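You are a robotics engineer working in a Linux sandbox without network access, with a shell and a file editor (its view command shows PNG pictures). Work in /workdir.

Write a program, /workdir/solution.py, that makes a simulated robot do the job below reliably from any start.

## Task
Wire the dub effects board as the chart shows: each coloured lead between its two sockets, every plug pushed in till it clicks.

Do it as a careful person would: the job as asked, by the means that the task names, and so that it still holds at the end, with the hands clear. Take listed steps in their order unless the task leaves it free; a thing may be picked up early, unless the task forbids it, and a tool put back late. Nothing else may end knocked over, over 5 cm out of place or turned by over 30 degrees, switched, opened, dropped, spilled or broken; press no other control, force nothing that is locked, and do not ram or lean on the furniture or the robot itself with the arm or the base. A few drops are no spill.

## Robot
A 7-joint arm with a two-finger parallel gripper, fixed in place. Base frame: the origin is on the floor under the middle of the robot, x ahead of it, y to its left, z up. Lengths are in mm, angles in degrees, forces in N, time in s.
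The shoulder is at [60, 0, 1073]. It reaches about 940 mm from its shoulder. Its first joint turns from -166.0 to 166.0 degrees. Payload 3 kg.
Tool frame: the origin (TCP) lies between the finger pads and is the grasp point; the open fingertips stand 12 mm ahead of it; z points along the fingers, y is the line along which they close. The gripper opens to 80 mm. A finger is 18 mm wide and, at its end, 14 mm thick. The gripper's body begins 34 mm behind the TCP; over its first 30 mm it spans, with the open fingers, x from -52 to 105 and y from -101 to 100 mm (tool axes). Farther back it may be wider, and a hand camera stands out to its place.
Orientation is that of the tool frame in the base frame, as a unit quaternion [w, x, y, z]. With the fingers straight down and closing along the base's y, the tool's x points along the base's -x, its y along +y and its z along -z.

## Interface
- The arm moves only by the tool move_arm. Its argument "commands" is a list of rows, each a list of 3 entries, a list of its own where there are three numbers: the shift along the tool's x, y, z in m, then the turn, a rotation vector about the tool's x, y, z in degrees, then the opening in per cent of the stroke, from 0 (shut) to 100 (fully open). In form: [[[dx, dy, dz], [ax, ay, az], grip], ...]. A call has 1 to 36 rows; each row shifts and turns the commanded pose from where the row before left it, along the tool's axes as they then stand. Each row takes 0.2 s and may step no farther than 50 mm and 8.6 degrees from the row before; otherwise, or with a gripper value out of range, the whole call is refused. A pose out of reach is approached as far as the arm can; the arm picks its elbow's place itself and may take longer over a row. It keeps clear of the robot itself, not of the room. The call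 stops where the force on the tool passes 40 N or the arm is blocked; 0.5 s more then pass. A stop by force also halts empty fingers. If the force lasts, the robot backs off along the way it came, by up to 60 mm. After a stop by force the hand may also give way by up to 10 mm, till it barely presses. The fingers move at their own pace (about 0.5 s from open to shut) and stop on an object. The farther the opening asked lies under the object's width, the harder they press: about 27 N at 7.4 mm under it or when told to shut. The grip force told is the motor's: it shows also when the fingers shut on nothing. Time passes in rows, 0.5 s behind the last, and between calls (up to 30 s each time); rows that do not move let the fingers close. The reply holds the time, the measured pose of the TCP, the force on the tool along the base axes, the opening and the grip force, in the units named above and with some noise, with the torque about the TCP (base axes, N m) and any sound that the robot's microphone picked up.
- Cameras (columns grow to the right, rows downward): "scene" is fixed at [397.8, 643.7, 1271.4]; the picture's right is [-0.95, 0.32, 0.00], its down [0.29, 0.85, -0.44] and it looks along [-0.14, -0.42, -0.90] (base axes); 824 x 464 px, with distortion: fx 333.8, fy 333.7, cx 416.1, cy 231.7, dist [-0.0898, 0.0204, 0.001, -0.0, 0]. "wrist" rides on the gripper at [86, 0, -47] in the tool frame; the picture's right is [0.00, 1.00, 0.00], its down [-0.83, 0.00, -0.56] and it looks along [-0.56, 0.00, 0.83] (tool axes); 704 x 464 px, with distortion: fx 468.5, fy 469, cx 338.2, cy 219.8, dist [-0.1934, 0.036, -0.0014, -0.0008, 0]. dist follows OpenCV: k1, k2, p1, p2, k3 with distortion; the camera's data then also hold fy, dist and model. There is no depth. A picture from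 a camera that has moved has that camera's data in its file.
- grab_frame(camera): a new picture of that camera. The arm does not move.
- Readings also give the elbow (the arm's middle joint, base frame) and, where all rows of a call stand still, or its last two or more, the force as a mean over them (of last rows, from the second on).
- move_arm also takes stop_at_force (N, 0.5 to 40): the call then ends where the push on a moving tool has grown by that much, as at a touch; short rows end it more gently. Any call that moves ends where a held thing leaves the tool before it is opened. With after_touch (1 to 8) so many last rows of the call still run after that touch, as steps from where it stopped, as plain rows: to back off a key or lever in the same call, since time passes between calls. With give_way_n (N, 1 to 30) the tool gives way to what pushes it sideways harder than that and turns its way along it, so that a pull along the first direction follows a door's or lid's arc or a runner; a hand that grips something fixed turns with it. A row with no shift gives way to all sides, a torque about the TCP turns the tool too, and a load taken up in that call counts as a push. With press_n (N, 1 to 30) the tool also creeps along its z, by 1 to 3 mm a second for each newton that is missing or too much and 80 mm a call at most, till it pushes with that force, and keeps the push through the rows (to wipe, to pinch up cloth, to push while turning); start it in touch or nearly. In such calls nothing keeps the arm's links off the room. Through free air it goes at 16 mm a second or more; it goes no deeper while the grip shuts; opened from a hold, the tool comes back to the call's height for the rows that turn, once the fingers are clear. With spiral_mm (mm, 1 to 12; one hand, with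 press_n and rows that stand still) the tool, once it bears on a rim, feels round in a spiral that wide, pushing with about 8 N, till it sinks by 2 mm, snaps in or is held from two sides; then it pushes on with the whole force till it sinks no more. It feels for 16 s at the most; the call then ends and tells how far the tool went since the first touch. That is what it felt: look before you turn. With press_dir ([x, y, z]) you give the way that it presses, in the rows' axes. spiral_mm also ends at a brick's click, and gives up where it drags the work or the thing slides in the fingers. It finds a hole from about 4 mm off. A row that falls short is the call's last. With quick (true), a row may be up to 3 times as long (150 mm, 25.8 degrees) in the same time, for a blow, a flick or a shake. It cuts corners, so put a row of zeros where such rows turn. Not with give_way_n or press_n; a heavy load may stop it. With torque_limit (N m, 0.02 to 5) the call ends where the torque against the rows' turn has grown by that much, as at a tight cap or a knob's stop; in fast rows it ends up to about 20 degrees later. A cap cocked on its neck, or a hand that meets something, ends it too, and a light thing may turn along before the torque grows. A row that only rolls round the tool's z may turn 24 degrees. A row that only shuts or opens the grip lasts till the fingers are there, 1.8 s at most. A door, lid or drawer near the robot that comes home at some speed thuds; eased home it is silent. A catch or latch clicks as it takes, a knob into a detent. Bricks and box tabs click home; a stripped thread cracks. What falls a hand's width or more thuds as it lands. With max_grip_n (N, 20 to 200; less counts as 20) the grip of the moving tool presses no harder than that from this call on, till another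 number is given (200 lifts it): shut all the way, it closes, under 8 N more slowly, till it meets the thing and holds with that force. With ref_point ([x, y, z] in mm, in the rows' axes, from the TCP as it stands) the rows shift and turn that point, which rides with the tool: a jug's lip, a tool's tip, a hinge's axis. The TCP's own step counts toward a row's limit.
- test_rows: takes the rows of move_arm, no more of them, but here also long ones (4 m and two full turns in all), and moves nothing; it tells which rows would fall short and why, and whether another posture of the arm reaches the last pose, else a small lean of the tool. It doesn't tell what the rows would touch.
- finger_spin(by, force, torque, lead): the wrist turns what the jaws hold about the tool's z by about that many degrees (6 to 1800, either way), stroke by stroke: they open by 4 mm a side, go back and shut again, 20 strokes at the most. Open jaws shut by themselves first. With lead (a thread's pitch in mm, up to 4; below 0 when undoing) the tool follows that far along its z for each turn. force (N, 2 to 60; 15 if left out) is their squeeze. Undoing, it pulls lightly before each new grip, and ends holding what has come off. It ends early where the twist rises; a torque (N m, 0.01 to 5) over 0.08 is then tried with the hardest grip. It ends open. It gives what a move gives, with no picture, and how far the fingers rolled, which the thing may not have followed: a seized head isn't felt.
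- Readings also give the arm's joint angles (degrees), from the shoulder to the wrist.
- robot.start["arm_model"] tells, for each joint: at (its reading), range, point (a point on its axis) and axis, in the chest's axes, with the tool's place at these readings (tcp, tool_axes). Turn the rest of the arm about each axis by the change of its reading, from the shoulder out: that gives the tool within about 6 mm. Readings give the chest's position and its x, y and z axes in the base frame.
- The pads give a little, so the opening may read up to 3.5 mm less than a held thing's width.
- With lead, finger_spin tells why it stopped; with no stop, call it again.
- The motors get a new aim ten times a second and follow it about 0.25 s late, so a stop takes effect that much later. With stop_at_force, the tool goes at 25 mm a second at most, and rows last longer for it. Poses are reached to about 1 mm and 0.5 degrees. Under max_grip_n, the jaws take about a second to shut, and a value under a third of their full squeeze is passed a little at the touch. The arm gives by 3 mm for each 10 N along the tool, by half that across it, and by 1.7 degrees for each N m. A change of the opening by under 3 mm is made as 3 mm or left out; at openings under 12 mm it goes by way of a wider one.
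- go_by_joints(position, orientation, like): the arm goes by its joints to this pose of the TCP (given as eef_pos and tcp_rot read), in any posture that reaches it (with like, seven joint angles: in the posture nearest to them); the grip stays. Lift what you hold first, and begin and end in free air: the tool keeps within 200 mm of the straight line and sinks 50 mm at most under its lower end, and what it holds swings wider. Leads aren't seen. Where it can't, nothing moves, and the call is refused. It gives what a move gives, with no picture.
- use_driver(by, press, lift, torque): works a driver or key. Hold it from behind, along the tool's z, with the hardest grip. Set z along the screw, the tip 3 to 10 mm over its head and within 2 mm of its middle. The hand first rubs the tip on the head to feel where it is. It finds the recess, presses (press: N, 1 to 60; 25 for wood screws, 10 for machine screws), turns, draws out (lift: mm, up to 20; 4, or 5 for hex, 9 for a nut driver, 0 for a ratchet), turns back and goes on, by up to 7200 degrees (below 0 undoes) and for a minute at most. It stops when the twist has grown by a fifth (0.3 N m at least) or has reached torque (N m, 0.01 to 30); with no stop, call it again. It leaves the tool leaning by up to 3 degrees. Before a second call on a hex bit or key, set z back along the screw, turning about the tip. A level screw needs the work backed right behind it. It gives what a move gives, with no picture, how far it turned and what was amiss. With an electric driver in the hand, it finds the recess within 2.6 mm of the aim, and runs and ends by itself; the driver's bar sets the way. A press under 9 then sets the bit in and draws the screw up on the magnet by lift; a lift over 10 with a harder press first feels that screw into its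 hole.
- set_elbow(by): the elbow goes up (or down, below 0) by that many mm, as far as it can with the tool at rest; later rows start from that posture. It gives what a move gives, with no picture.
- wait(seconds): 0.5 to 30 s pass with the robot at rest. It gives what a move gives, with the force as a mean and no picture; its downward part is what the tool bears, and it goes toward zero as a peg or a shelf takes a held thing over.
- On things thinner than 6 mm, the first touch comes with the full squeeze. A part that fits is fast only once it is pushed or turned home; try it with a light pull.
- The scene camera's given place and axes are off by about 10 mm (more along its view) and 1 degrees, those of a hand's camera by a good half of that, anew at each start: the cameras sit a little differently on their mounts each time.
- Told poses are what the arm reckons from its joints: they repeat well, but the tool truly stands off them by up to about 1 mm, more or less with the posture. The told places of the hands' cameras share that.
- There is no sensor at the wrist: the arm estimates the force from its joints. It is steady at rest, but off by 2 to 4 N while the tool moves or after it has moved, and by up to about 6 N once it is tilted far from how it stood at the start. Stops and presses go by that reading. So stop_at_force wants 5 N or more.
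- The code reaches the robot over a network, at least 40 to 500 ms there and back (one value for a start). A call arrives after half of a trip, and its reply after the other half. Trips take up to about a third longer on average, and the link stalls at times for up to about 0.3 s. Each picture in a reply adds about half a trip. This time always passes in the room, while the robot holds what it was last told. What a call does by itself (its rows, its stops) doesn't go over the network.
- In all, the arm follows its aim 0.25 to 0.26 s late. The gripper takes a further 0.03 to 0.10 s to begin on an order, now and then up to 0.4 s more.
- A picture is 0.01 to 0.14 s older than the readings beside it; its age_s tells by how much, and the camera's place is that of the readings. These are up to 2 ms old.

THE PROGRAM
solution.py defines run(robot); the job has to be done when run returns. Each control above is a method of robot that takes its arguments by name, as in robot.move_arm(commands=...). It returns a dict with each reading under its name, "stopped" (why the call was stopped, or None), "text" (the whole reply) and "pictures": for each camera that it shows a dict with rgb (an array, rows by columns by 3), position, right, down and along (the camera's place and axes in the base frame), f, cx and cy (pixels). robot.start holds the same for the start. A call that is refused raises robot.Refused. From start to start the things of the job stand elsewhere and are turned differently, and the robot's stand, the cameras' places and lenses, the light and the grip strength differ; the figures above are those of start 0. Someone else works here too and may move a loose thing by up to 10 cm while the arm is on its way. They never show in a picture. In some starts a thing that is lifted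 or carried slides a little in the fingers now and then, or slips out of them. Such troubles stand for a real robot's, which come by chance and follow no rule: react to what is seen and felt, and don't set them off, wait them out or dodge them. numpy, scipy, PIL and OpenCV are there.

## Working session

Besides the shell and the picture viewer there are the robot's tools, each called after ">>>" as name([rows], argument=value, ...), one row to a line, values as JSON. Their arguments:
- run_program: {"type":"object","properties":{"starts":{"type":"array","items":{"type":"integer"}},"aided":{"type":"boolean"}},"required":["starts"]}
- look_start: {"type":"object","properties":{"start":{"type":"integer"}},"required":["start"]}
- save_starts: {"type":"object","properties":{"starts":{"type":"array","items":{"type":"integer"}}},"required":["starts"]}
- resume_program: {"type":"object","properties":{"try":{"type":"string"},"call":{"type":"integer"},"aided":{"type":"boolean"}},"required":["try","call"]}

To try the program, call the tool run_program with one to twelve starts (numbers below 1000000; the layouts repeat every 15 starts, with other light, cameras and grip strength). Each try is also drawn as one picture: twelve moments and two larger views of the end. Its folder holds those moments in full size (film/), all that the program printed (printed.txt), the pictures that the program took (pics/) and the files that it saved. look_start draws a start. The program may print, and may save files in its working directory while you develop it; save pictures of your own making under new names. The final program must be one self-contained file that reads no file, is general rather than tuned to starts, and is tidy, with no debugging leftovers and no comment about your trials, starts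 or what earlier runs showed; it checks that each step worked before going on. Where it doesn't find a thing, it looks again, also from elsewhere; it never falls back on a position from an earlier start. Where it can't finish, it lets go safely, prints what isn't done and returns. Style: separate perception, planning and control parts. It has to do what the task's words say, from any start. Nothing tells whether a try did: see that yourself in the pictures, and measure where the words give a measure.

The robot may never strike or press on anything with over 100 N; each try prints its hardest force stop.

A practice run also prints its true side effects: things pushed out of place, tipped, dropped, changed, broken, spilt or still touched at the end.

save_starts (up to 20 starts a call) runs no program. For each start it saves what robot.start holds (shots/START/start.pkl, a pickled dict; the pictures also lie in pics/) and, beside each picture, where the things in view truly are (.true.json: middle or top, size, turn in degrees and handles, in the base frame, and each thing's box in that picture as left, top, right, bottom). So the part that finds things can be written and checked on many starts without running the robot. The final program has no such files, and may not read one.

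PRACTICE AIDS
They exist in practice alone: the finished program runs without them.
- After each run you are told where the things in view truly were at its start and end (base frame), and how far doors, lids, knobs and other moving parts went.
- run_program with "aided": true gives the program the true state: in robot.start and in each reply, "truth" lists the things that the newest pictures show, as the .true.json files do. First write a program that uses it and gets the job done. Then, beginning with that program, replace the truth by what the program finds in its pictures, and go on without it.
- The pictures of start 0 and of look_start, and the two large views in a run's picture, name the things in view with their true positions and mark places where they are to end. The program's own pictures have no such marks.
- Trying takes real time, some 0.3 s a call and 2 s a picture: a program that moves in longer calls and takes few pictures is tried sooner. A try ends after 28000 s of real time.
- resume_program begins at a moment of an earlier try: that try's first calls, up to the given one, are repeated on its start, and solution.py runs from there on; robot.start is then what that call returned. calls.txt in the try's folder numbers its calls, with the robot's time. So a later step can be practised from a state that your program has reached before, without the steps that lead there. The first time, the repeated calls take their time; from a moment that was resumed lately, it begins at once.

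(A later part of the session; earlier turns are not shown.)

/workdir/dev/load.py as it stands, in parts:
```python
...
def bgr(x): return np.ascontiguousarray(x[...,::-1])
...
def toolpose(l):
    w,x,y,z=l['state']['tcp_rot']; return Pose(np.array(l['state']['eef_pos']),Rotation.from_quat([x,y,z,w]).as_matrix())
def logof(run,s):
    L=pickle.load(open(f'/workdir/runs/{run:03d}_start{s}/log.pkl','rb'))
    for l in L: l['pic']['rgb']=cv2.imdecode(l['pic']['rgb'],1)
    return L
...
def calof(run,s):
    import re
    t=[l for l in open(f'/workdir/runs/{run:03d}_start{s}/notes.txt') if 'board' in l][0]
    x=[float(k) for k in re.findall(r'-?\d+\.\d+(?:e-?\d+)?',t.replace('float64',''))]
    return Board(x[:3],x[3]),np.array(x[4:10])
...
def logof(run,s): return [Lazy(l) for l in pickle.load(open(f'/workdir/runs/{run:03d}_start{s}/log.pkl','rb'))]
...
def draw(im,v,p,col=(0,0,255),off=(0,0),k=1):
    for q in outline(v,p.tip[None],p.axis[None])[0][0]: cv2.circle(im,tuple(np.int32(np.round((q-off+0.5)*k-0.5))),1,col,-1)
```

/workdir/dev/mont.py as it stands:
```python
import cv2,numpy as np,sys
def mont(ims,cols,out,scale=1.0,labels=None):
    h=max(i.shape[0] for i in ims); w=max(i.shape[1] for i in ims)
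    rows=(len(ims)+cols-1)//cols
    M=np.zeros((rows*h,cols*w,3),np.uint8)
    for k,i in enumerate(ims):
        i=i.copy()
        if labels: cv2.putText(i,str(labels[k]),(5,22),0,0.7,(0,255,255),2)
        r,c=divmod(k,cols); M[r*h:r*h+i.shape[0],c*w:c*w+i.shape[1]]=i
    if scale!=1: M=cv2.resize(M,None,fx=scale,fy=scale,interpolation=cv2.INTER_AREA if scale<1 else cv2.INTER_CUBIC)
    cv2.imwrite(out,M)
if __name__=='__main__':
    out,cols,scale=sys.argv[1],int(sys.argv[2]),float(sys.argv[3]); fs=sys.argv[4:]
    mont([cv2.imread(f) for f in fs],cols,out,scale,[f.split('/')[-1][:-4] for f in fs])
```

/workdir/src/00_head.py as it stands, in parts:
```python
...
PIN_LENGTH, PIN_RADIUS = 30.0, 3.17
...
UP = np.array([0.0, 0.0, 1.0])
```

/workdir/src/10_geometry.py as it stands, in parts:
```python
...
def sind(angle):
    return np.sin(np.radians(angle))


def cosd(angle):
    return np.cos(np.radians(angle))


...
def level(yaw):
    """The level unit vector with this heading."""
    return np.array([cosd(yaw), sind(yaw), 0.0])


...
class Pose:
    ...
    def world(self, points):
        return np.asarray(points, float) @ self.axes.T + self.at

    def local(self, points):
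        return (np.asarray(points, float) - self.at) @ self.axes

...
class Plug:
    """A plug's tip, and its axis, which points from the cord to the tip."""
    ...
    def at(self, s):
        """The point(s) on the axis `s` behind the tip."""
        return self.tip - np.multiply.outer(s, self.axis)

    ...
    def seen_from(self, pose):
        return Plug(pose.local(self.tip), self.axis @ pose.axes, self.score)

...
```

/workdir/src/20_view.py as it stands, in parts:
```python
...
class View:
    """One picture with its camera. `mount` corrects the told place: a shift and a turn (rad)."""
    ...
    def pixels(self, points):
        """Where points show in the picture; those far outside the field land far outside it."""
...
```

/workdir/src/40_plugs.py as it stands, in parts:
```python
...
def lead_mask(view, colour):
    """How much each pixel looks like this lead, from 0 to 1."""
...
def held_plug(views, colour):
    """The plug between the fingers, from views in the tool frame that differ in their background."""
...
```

View /workdir/tmp/a.png

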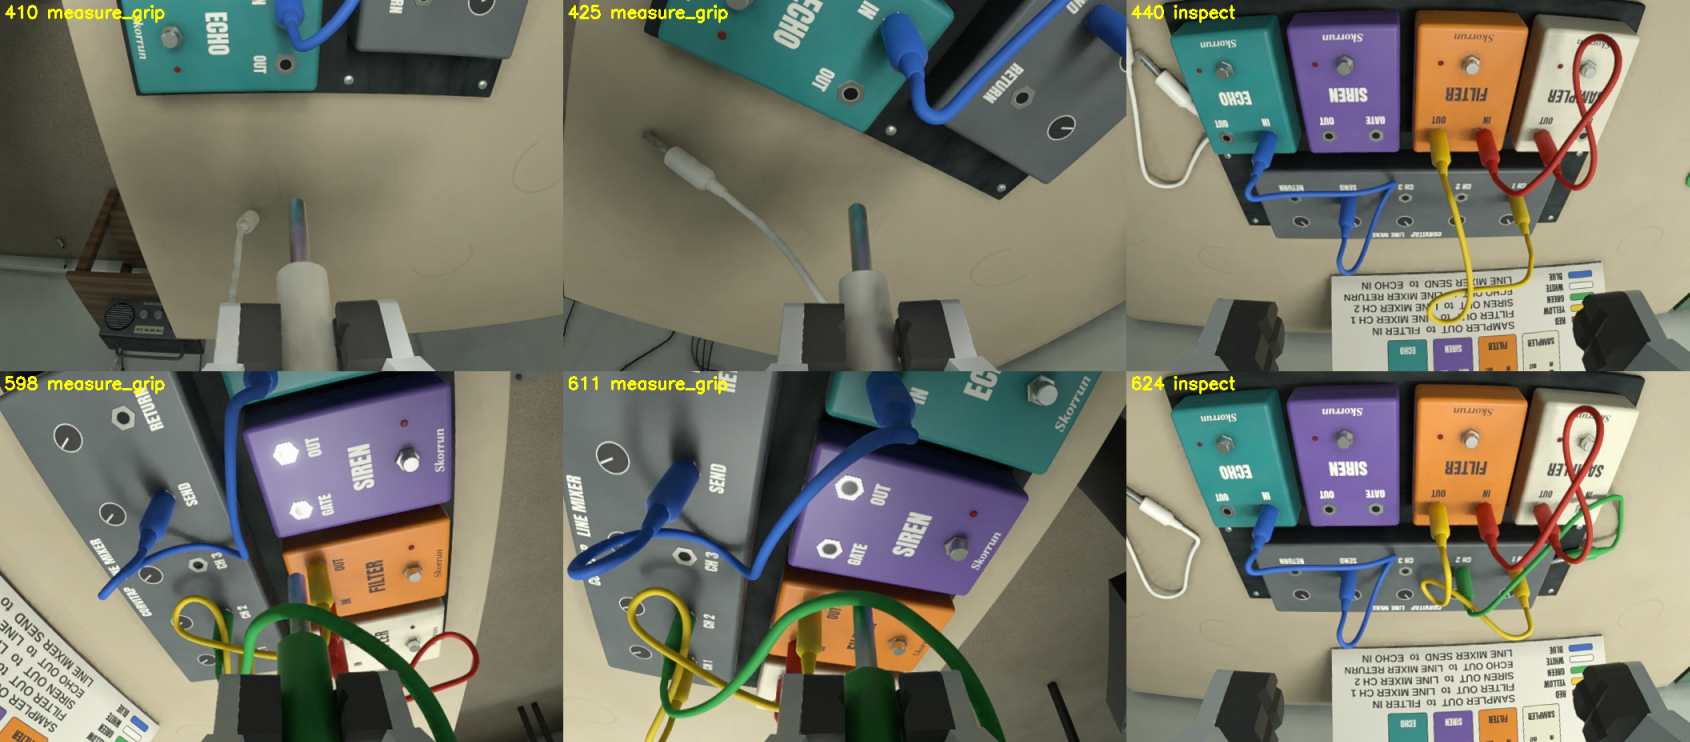

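```bash
cd /workdir && cat > dev/heldset.py <<'EOF'
exec(open('/workdir/dev/load.py').read())
def held_truths(l):
    P=toolpose(l); ts=[t for t in l['truth'] or [] if t['name']==l['colour']+' plug']
    if not ts: return []
    t=min(ts,key=lambda t:np.linalg.norm(np.array(t['centre'])-P.world([0,0,10]))); c=np.array(t['centre'])
    if np.linalg.norm(c-P.at)>40: return []
    out=[]
    for sg in (1,-1):
        a=sg*level(P.yaw)*sind(t['tilt'])-UP*cosd(t['tilt']); out.append(Plug(c+39*a,a).seen_from(P))
    return out
def groups(run,s):
    L=logof(run,s); b,m=calof(run,s); G=[]
    for l in L:
        if l['tag'].endswith('measure_grip'):
            if G and l['call']-G[-1][-1]['call']==2: G[-1].append(l)
            else: G.append([l])
    for g in G:
        if len(g)>=2 and held_truths(g[1]): yield g,[View(l['pic'],m).seen_from(toolpose(l)) for l in g],g[0]['colour'],held_truths(g[1])
def crop(v,h,T=None,k=1.1):
    im=cv2.resize(bgr(v.rgb)[104:464,270:450],None,fx=k,fy=k,interpolation=cv2.INTER_CUBIC); im=np.uint8(255*(im/255)**0.7)
    if T is not None: draw(im,v,T,(0,255,0),off=(270,104),k=k)
    draw(im,v,h,off=(270,104),k=k); return im
EOF
cat > tmp/t16.py <<'EOF'
exec(open('/workdir/dev/heldset.py').read())
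from multiprocessing import Pool
def work(rs):
    out=[]
    for g,V,c,Ts in groups(*rs):
        h=held_plug(V[:2],c); T=min(Ts,key=lambda T:abs(T.swing-h.swing)); e=h.tip-T.tip
        bad=np.linalg.norm(e)>2.8 or abs(h.swing-T.swing)>4
        out.append((np.r_[rs[1],T.swing>45,c=='white',e,h.swing-T.swing,h.score,bad],np.hstack([crop(v,h,T) for v in V[:2]]) if bad else None,f"{rs[1]}:{g[0]['call']} {h.swing:.0f}/{T.swing:.0f} {h.score:.2f}"))
    return out
runs=eval(sys.argv[1]) if len(sys.argv)>1 else [(11,0),(11,19)]
with Pool(2) as p: R=sum(p.map(work,runs),[])
E=np.array([r[0] for r in R])
for s in np.unique(E[:,0]):
    for k in (0,1):
        x=E[(E[:,0]==s)&(E[:,1]==k),3:]; print(s,k,len(x),'bad',x[:,-1].sum(),np.median(x[:,:-1],0),1.48*np.median(abs(x-np.median(x,0)),0)[:-1])
B=[r for r in R if r[1] is not None and r[0][1]==int(sys.argv[2] if len(sys.argv)>2 else 0)]
if B: mont([r[1] for r in B[:15]],5,'tmp/a.png',0.95,[r[2] for r in B])
EOF
time python3 tmp/t16.py
```

```text
0.0 0 38 bad 8.0 [-0.75 -0.09  0.56  0.57  1.27] [0.87 0.56 0.93 0.42 0.14]
0.0 1 30 bad 4.0 [-0.53 -0.14  0.47 -1.    1.1 ] [0.6  0.62 1.14 0.88 0.13]
19.0 0 56 bad 16.0 [-0.44  0.26  0.34  0.73  1.19] [0.92 0.56 0.65 0.78 0.23]
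19.0 1 44 bad 15.0 [-0.52  0.04 -0.01 -0.85  1.03] [0.83 0.32 1.58 1.86 0.21]
real	1m39.896s
user	2m36.379s
sys	0m10.658s
```

View /workdir/tmp/a.png

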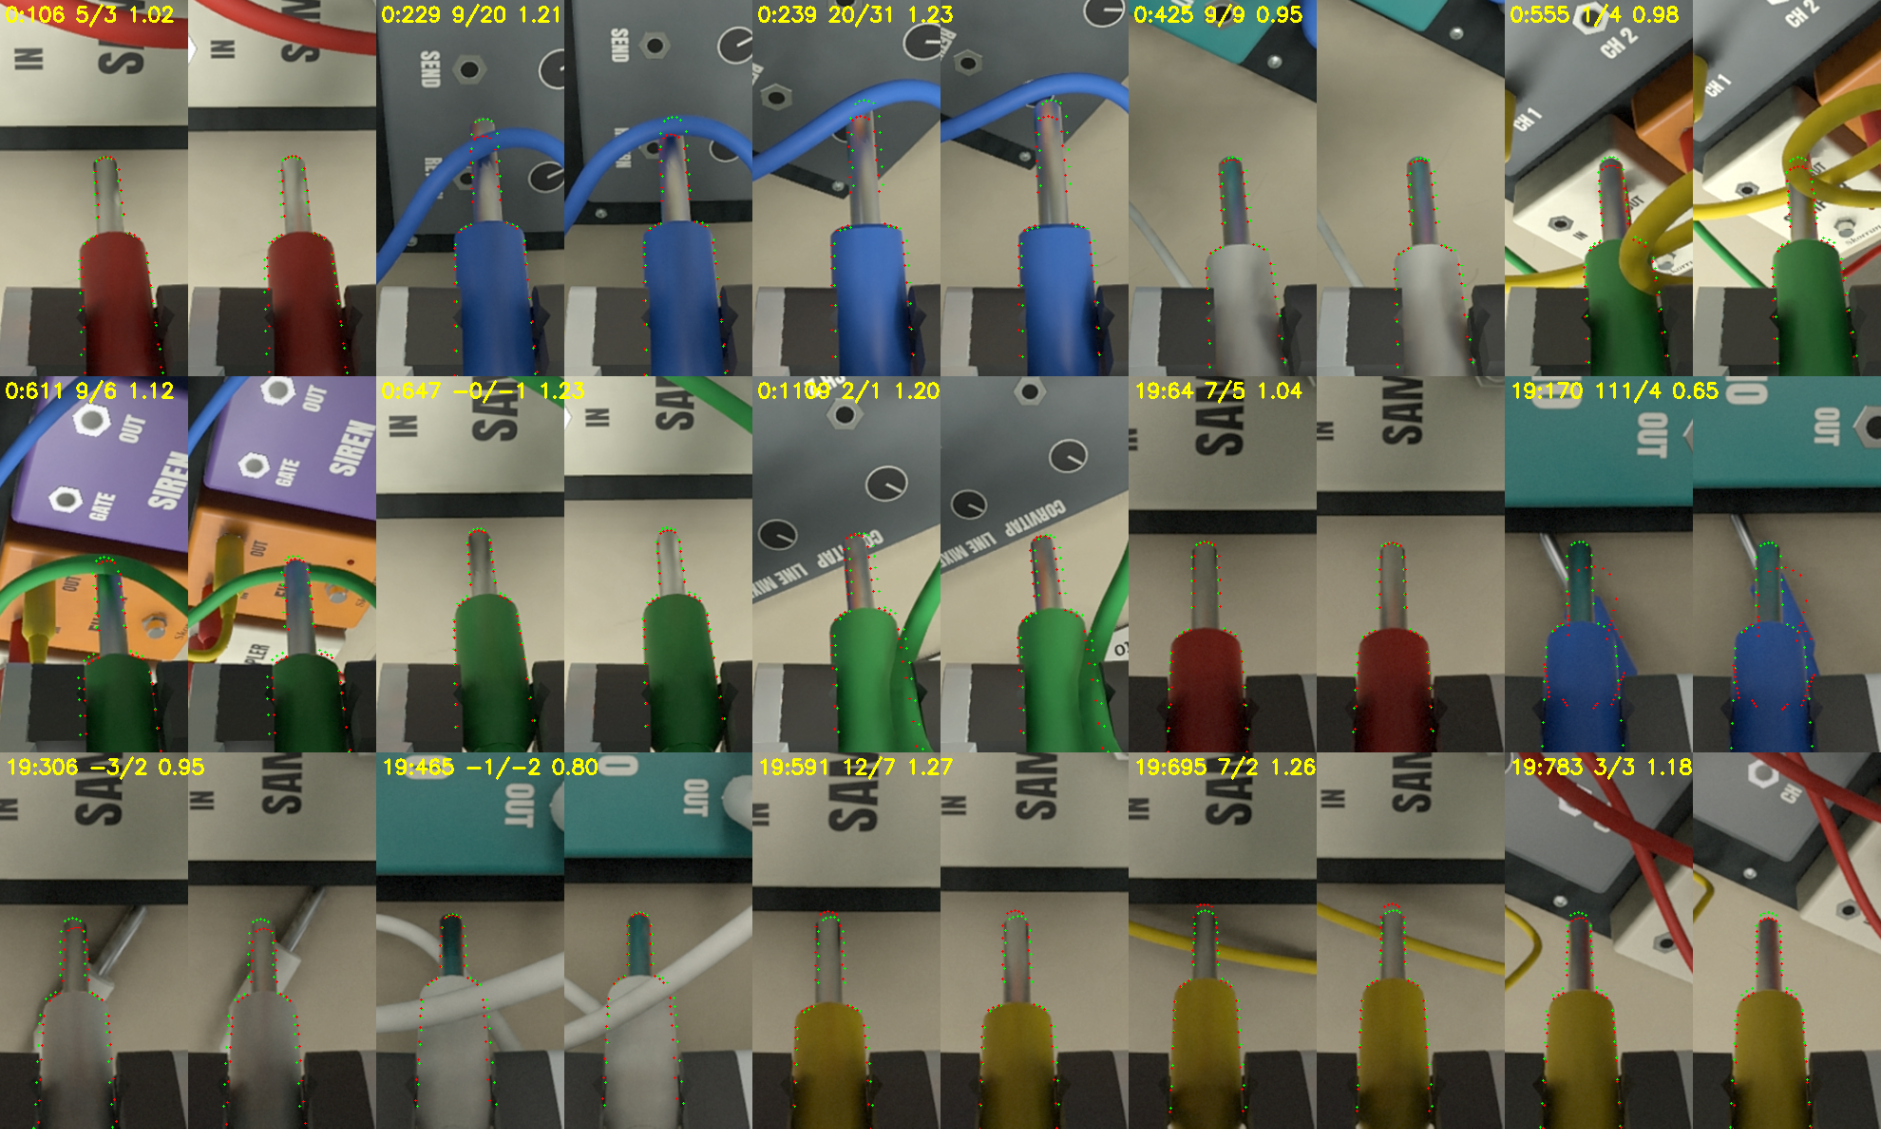

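```bash
cd /workdir && cat > tmp/t17.py <<'EOF'
exec(open('/workdir/dev/heldset.py').read())
for rs in [(11,0),(11,19)]:
    b,m=calof(*rs); prev=None; W=[];D=[];Z=[]
    for g,V,c,Ts in groups(*rs):
        P=toolpose(g[0]); loc=b.local(P.at)
        if abs(P.lean+20)<1.5 and abs(loc[1]+35)<3:
            T=held_truths(g[0])[0]; ball=b.local(P.world(T.at(PIN_RADIUS))); W.append(abs(ball[0])-177-10-PIN_RADIUS); Z.append(ball[2]-15)
            if prev: print(rs[1],g[0]['call'],c,f'wall {W[-1]:.1f} z {Z[-1]:.1f} | before sw{prev.swing:.0f} r{prev.reach:.1f} g{prev.at(prev.reach)[2]:.1f} | after sw{T.swing:.1f} r{T.reach:.1f} x{T.at(T.reach)[0]:.1f}') if rs[1]==19 and len(W)<22 else 0
        prev=Ts[0]
    print(np.median(W),np.std(W),np.round(W,1))
EOF
python3 tmp/t17.py
```

```text
-2.629412222789723 1.3617265997702026 [-3.1 -3.2 -3.8 -3.8 -2.2 -2.6 -3.2 -2.1 -2.4 -4.4 -3.1  0.5 -3.7  0.6 -1.1 -2.4 -1.8]
19 64 red wall -4.0 z -5.7 | before sw90 r50.6 g6.1 | after sw5.2 r50.3 x-4.6
19 128 red wall -0.2 z -12.7 | before sw90 r53.0 g6.9 | after sw1.0 r58.4 x-8.1
19 170 blue wall -2.3 z -7.9 | before sw90 r51.5 g5.3 | after sw3.8 r52.6 x-6.2
19 201 blue wall -1.6 z -11.9 | before sw90 r52.5 g5.6 | after sw3.9 r55.8 x-8.5
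19 244 blue wall -4.3 z -8.7 | before sw81 r52.3 g3.3 | after sw4.8 r50.0 x-4.1
19 306 white wall 1.3 z -12.4 | before sw89 r52.2 g6.5 | after sw2.1 r57.3 x-9.3
19 353 white wall -3.7 z -5.9 | before sw63 r53.7 g3.5 | after sw4.1 r51.7 x-3.0
19 465 white wall 0.5 z -12.3 | before sw92 r56.8 g5.8 | after sw-2.2 r61.0 x-5.0
19 549 yellow wall -2.3 z -10.9 | before sw90 r53.3 g5.8 | after sw4.1 r56.4 x-7.6
19 591 yellow wall -3.0 z -11.1 | before sw88 r48.7 g4.9 | after sw7.2 r52.2 x-7.5
19 695 yellow wall -0.1 z -16.4 | before sw91 r53.3 g9.1 | after sw2.0 r63.4 x-9.7
19 746 yellow wall -2.0 z -10.9 | before sw90 r52.6 g5.6 | after sw3.8 r54.6 x-7.1
19 776 yellow wall -0.2 z -12.7 | before sw90 r53.4 g6.4 | after sw1.2 r57.3 x-7.3
19 820 yellow wall 1.2 z -14.7 | before sw91 r55.5 g8.9 | after sw0.9 r63.4 x-8.9
19 851 green wall -0.8 z -11.4 | before sw91 r50.9 g5.6 | after sw2.2 r55.6 x-7.2
19 893 green wall -2.8 z -11.2 | before sw88 r51.9 g5.0 | after sw3.0 r54.3 x-5.5
19 937 white wall -4.2 z -8.4 | before sw82 r49.5 g3.8 | after sw6.1 r48.1 x-5.7
19 1099 white wall -2.6 z -8.4 | before sw79 r50.5 g3.4 | after sw1.9 r48.2 x-4.5
19 1209 yellow wall 0.6 z -17.4 | before sw90 r53.0 g9.5 | after sw1.9 r62.3 x-10.5
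19 1238 yellow wall -4.0 z -9.7 | before sw85 r52.2 g3.5 | after sw5.0 r52.6 x-5.8
19 1269 yellow wall -3.4 z -5.9 | before sw90 r52.7 g4.3 | after sw3.7 r52.8 x-5.0
-1.7039592626418152 1.8699807731484954 [-4.  -0.2 -2.3 -1.6 -4.3  1.3 -3.7  0.5 -2.3 -3.  -0.1 -2.  -0.2  1.2 -0.8 -2.8 -4.2 -2.6  0.6 -4.  -3.4 -0.2  0.5  1.3 -3.5 -3.   0.7 -0.5 -1.8  1.4]
```

```bash
cd /workdir && cat > tmp/t18.py <<'EOF'
exec(open('/workdir/dev/load.py').read())
ims=[]
def add(v,c,half):
    px=np.int32(v.pixels(c)); x,y=np.clip(px,half,[704-half,464-half]); sl=np.s_[y-half:y+half,x-half:x+half]
    f=cv2.GaussianBlur(v.rgb.astype(np.float32),(0,0),1.0)+6; ch=np.log(f[...,2]/f[...,0]); ch-=np.median(ch)
    col=[bgr(v.rgb)[sl],cv2.cvtColor(np.uint8(np.clip(ch*600+80,0,255)),8)[sl],cv2.cvtColor(np.uint8(lead_mask(v,'white')*255),8)[sl]]
    ims.append(np.vstack([cv2.resize(k,(250,250),interpolation=cv2.INTER_CUBIC) for k in col]))
L=logof(11,0); b,m=calof(11,0)
for call,half in((351,60),(355,100),(357,130),(444,70)):
    l=min(L,key=lambda l:abs(l['call']-call)); t=[t for t in l['truth'] if t['name']=='white plug'][0]; add(View(l['pic'],m),t['centre'],half)
cal=pickle.load(open('tmp/cal8.pkl','rb'))
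for s in (19,33,27):
    l=[l for l in logof(8,s) if l['tag']=='leads'][3]; t=[t for t in l['truth'] if t['name']=='white plug'][0]; add(View(l['pic'],cal[s][2]),t['centre'],65)
mont(ims,7,'tmp/a.png',1)
EOF
python3 tmp/t18.py
```

```text
(no output)
```

View /workdir/tmp/a.png

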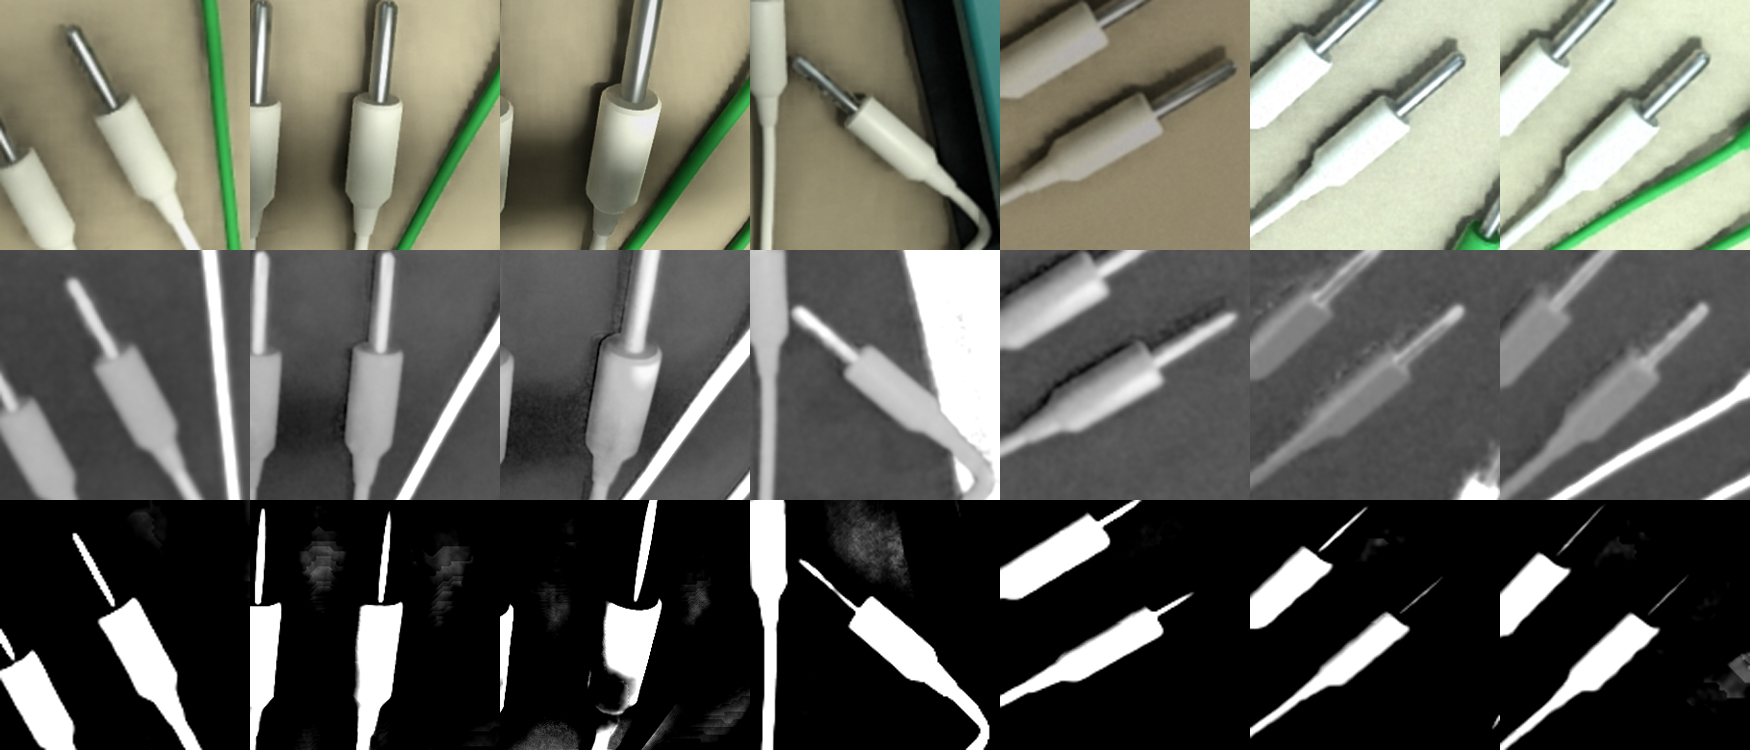

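```bash
cd /workdir && ls && ls dev tmp | head -80 && wc -l src/*.py && cat src/00_head.py src/10_geometry.py src/20_view.py
```

```text
dev
pics
runs
shots
solution.py
src
start0
tmp
dev:
base.py
build.sh
cam.py
e1.py
e2.py
e3.py
e4.py
e5.py
heldset.py
load.py
mont.py
notes.sh
proto.py
rec.py
show.py
trace.py

tmp:
a.png
b.png
cal8.pkl
corr0.npy
sc0.png
sc1.png
sc2.png
t1.py
t10.py
t11.py
t12.py
t13.py
t14.py
t15.py
t16.py
t17.py
t18.py
t2.py
t3.py
t4.py
t5.py
t6.py
t7.py
t8.py
t9.py
wr0.png
wr1.png
   59 src/00_head.py
  130 src/10_geometry.py
   89 src/20_view.py
  115 src/30_board.py
   45 src/35_chart.py
  249 src/40_plugs.py
   20 src/50_sockets.py
  180 src/60_plan.py
  101 src/70_arm.py
  161 src/80_hand.py
  313 src/90_job.py
 1462 total
"""Wire a dub effects board with five patch leads, as its chart shows.

The plugs lie flat and the sockets face up, and the hand is too bulky to make that quarter turn
with one fixed grip. So each plug is taken from above, swung upright between the finger pads by
easing its tip against the side of a pedal or of the mixer, and then pushed home till it clicks.

Parts: shapes, geometry, perception, planning, control, and the job that ties them together.
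Lengths are in mm, angles in degrees, forces in N.
"""
from contextlib import suppress
from copy import copy
from dataclasses import dataclass
from itertools import product

import cv2
import numpy as np
from scipy.optimize import least_squares
from scipy.spatial.distance import cdist
from scipy.spatial.transform import Rotation

# ------------------------------------------------------------------------------------- shapes

COLOURS = ("red", "yellow", "green", "white", "blue")

# The board in its own frame: u runs along the pedals' sockets from SAMPLER to ECHO, v from the
# pedals to the mixer, and heights count from the common top of the pedals and the mixer.
SOCKETS = {
    "SAMPLER IN": (-158, 0), "SAMPLER OUT": (-118, 0), "FILTER IN": (-66, 0), "FILTER OUT": (-26, 0),
    "SIREN GATE": (26, 0), "SIREN OUT": (66, 0), "ECHO IN": (118, 0), "ECHO OUT": (158, 0),
    "CH 1": (-112, 80), "CH 2": (-56, 80), "CH 3": (0, 80), "SEND": (56, 80), "RETURN": (112, 80),
}
DIALS = [(u, 118) for u in (-112, -56, 0, 56, 112)]
PEDAL_U = (-138, -46, 46, 138)
PEDAL_HALF_WIDTH, PEDAL_FRONT, PEDAL_BACK = 39, -97, 19
MIXER_HALF_WIDTH, MIXER_FRONT, MIXER_BACK = 148, 43, 153
PLATE_HALF_WIDTH, PLATE_FRONT, PLATE_BACK, PLATE_TOP = 194, -110, 178, -30
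SWITCH_V, SWITCH_RADIUS, SWITCH_HEIGHT = -68, 8, 14
TABLE_TOP = -40
USUAL_TOP_HEIGHT = 770      # where the search for the board begins; the height is then measured
CHART_HALF_WIDTH, CHART_FOOT, CHART_SLOPE = 330, 185, 1.4       # the chart's stand, behind the mixer

# A plug, as radius over the distance from its tip: pin, barrel, boot.
PIN_LENGTH, PIN_RADIUS = 30.0, 3.17
BARREL_RADIUS, BOOT_RADIUS = 7.5, 4.5
PLUG_MIDDLE = 46.0
CORD_RADIUS = 2.4

# The robot: the hand camera's nominal place and line of sight, and the hand, in the tool frame.
CAMERA_AT = np.array([86.0, 0.0, -47.0])
CAMERA_LOOKS = np.array([-0.562, 0.0, 0.827])
GRIP_POINT = np.array([0.0, 0.0, 5.7])      # where a plug's axis crosses the pads
FINGER_HALF_WIDTH, FINGER_THICKNESS, FINGER_END = 9.0, 14.0, 12.0
HAND_FACES = ((-31, 31, 101, -34), (-52, -28, 20, -38), (74, 105, 14, -38))     # x from, x to, half y, z
RELEASE_OPENING = 24.0
SHOULDER_AT = np.array([60.0, 0.0, 1073.0])
WRIST_MIDDLE, WRIST_PLAY = -45.0, 152.0

UP = np.array([0.0, 0.0, 1.0])


# ----------------------------------------------------------------------------------- geometry

def unit(v):
    v = np.asarray(v, float)
    return v / np.maximum(np.linalg.norm(v, axis=-1, keepdims=True), 1e-12)


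def sind(angle):
    return np.sin(np.radians(angle))


def cosd(angle):
    return np.cos(np.radians(angle))


def wrap(angle):
    return (angle + 180.0) % 360.0 - 180.0


def heading(v):
    return float(np.degrees(np.arctan2(v[1], v[0])))


def level(yaw):
    """The level unit vector with this heading."""
    return np.array([cosd(yaw), sind(yaw), 0.0])


def angle_between(a, b):
    return float(np.degrees(np.arccos(np.clip(unit(a) @ unit(b), -1, 1))))


def turn(axis, angle):
    return Rotation.from_rotvec(unit(axis) * np.radians(angle)).as_matrix()


def tool_axes(yaw, lean=0.0):
    """Fingers down, camera side towards `yaw`; a positive lean lowers the camera side."""
    x = level(yaw)
    return np.column_stack([x, np.cross(-UP, x), -UP]) @ turn([0, 1, 0], -lean)


def normals_of(axis):
    """Two unit vectors at right angles to `axis` and to each other."""
    first = unit(np.cross(axis, UP if abs(axis[2]) < 0.9 else [1.0, 0.0, 0.0]))
    return first, np.cross(axis, first)


@dataclass
class Pose:
    """A place and axes (as columns) in the base frame."""
    at: np.ndarray
    axes: np.ndarray

    def world(self, points):
        return np.asarray(points, float) @ self.axes.T + self.at

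    def local(self, points):
        return (np.asarray(points, float) - self.at) @ self.axes

    def shifted(self, by):
        return Pose(self.at + by, self.axes)

    def raised_to(self, z):
        return self.shifted(UP * max(0.0, z - self.at[2]))

    @property
    def yaw(self):
        return heading(np.cross(self.axes[:, 1], -UP))

    @property
    def lean(self):
        return float(np.degrees(np.arcsin(-self.axes[2, 0])))


class Board(Pose):
    def __init__(self, origin, yaw):
        super().__init__(np.asarray(origin, float), turn(UP, yaw))

    @property
    def yaw(self):
        return heading(self.axes[:, 0])

    def inward(self, side):
        """The heading from the board's left (-1) or right (1) side to its middle."""
        return self.yaw + 90.0 * (1 + side)

    def point(self, u, v, height=0.0):
        return self.world([u, v, height])

    def socket(self, name):
        return self.point(*SOCKETS[name])

    @property
    def table_z(self):
        return self.at[2] + TABLE_TOP


@dataclass
class Plug:
    """A plug's tip, and its axis, which points from the cord to the tip."""
    tip: np.ndarray
    axis: np.ndarray
    score: float = 0.0

    def at(self, s):
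        """The point(s) on the axis `s` behind the tip."""
        return self.tip - np.multiply.outer(s, self.axis)

    @property
    def middle(self):
        return self.at(PLUG_MIDDLE)

    @property
    def swing(self):
        """In the tool frame: how far the plug points to the camera's side from straight ahead."""
        return heading(self.axis[[2, 0]])

    @property
    def reach(self):
        """In the tool frame: how far the tip stands out from the grip."""
        return float((self.tip - GRIP_POINT) @ self.axis)

    def seen_from(self, pose):
        return Plug(pose.local(self.tip), self.axis @ pose.axes, self.score)

    def carried_by(self, pose):
        return Plug(pose.world(self.tip), pose.axes @ self.axis, self.score)


# ---------------------------------------------------------------------- perception: pictures

class View:
    """One picture with its camera. `mount` corrects the told place: a shift and a turn (rad)."""

    def __init__(self, picture, mount=np.zeros(6)):
        self.picture = picture
        self.rgb = np.asarray(picture["rgb"])
        left, _, right = np.linalg.svd(np.column_stack([picture[k] for k in ("right", "down", "along")]))
        self.told = Pose(np.array(picture["position"], float), left @ right)
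        self.focal = np.array([picture["f"], picture.get("fy", picture["f"])], float)
        self.centre = np.array([picture["cx"], picture["cy"]], float)
        self.dist = np.array(picture.get("dist", np.zeros(5)), float)
        self.smooth = np.sqrt(cv2.GaussianBlur(self.rgb.astype(np.float32), (0, 0), 0.7) + 4)
        self.linear = cv2.GaussianBlur((self.rgb.astype(np.float32) / 255) ** 2.2, (0, 0), 0.7)
        self.masks = {}
        self.remount(mount)

    def remount(self, mount):
        self.at = self.told.world(mount[:3])
        self.axes = self.told.axes @ Rotation.from_rotvec(mount[3:]).as_matrix()
        return self

    def seen_from(self, pose):
        """The same picture with its camera placed in another frame."""
        view = copy(self)
        view.at, view.axes = pose.local(self.at), pose.axes.T @ self.axes
        return view

    def pixels(self, points):
        """Where points show in the picture; those far outside the field land far outside it."""
        local = (np.asarray(points, float) - self.at) @ self.axes
        depth = np.maximum(local[..., 2], 1e-3)
        x, y = local[..., 0] / depth, local[..., 1] / depth
        k1, k2, p1, p2, k3 = self.dist
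        r2 = np.minimum(x * x + y * y, 3.0)
        gain = 1 + r2 * (k1 + r2 * (k2 + r2 * k3))
        bent = np.stack([x * gain + 2 * p1 * x * y + p2 * (r2 + 2 * x * x),
                         y * gain + 2 * p2 * x * y + p1 * (r2 + 2 * y * y)], -1)
        return np.clip(bent * self.focal + self.centre, -9000, 9000)

    def rays(self, pixels):
        matrix = np.array([[self.focal[0], 0, self.centre[0]], [0, self.focal[1], self.centre[1]], [0, 0, 1]])
        flat = cv2.undistortPointsIter(np.asarray(pixels, float).reshape(-1, 1, 2), matrix, self.dist,
                                       None, None, (3, 30, 1e-8)).reshape(-1, 2)
        return unit(np.column_stack([flat, np.ones(len(flat))]) @ self.axes.T)

    def on_level(self, pixels, z):
        rays = self.rays(pixels)
        return self.at + rays * ((z - self.at[2]) / np.minimum(rays[:, 2], -1e-3))[:, None]

    def inside(self, pixels, margin=0):
        height, width = self.rgb.shape[:2]
        return ((pixels[..., 0] >= margin) & (pixels[..., 0] <= width - 1 - margin)
                & (pixels[..., 1] >= margin) & (pixels[..., 1] <= height - 1 - margin))

    def unwarp(self, image, points):
        """The image's values at a grid of points in space."""
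        return sample(image, self.pixels(points))


def sample(image, pixels, outside=0.0):
    """Interpolated values of an image at an array of pixels of any shape."""
    flat = np.asarray(pixels, np.float32).reshape(-1, 2)
    count = len(flat)
    flat = np.pad(flat, ((0, -count % 1024), (0, 0))).reshape(-1, 1024, 2)
    values = cv2.remap(image, flat, None, cv2.INTER_LINEAR, borderValue=(outside,) * 4)
    return values.reshape((-1,) + image.shape[2:])[:count].reshape(pixels.shape[:-1] + image.shape[2:])


def grid(frame, us, vs, height=0.0):
    """Points of a frame's plane: rows follow `vs`, columns `us`."""
    u, v = np.meshgrid(us, vs)
    return frame.world(np.stack([u, v, np.full_like(u, height, float)], -1))


def ramp(value, low, high):
    return np.clip((value - low) / (high - low), 0.0, 1.0).astype(np.float32)


def hue_sat_value(rgb):
    hsv = cv2.cvtColor(np.asarray(rgb, np.float32) / 255, cv2.COLOR_RGB2HSV)
    return hsv[..., 0], hsv[..., 1], hsv[..., 2]


def near_hue(hue, middle, full, none):
    return ramp(np.abs(wrap(hue - middle)), none, full)
```

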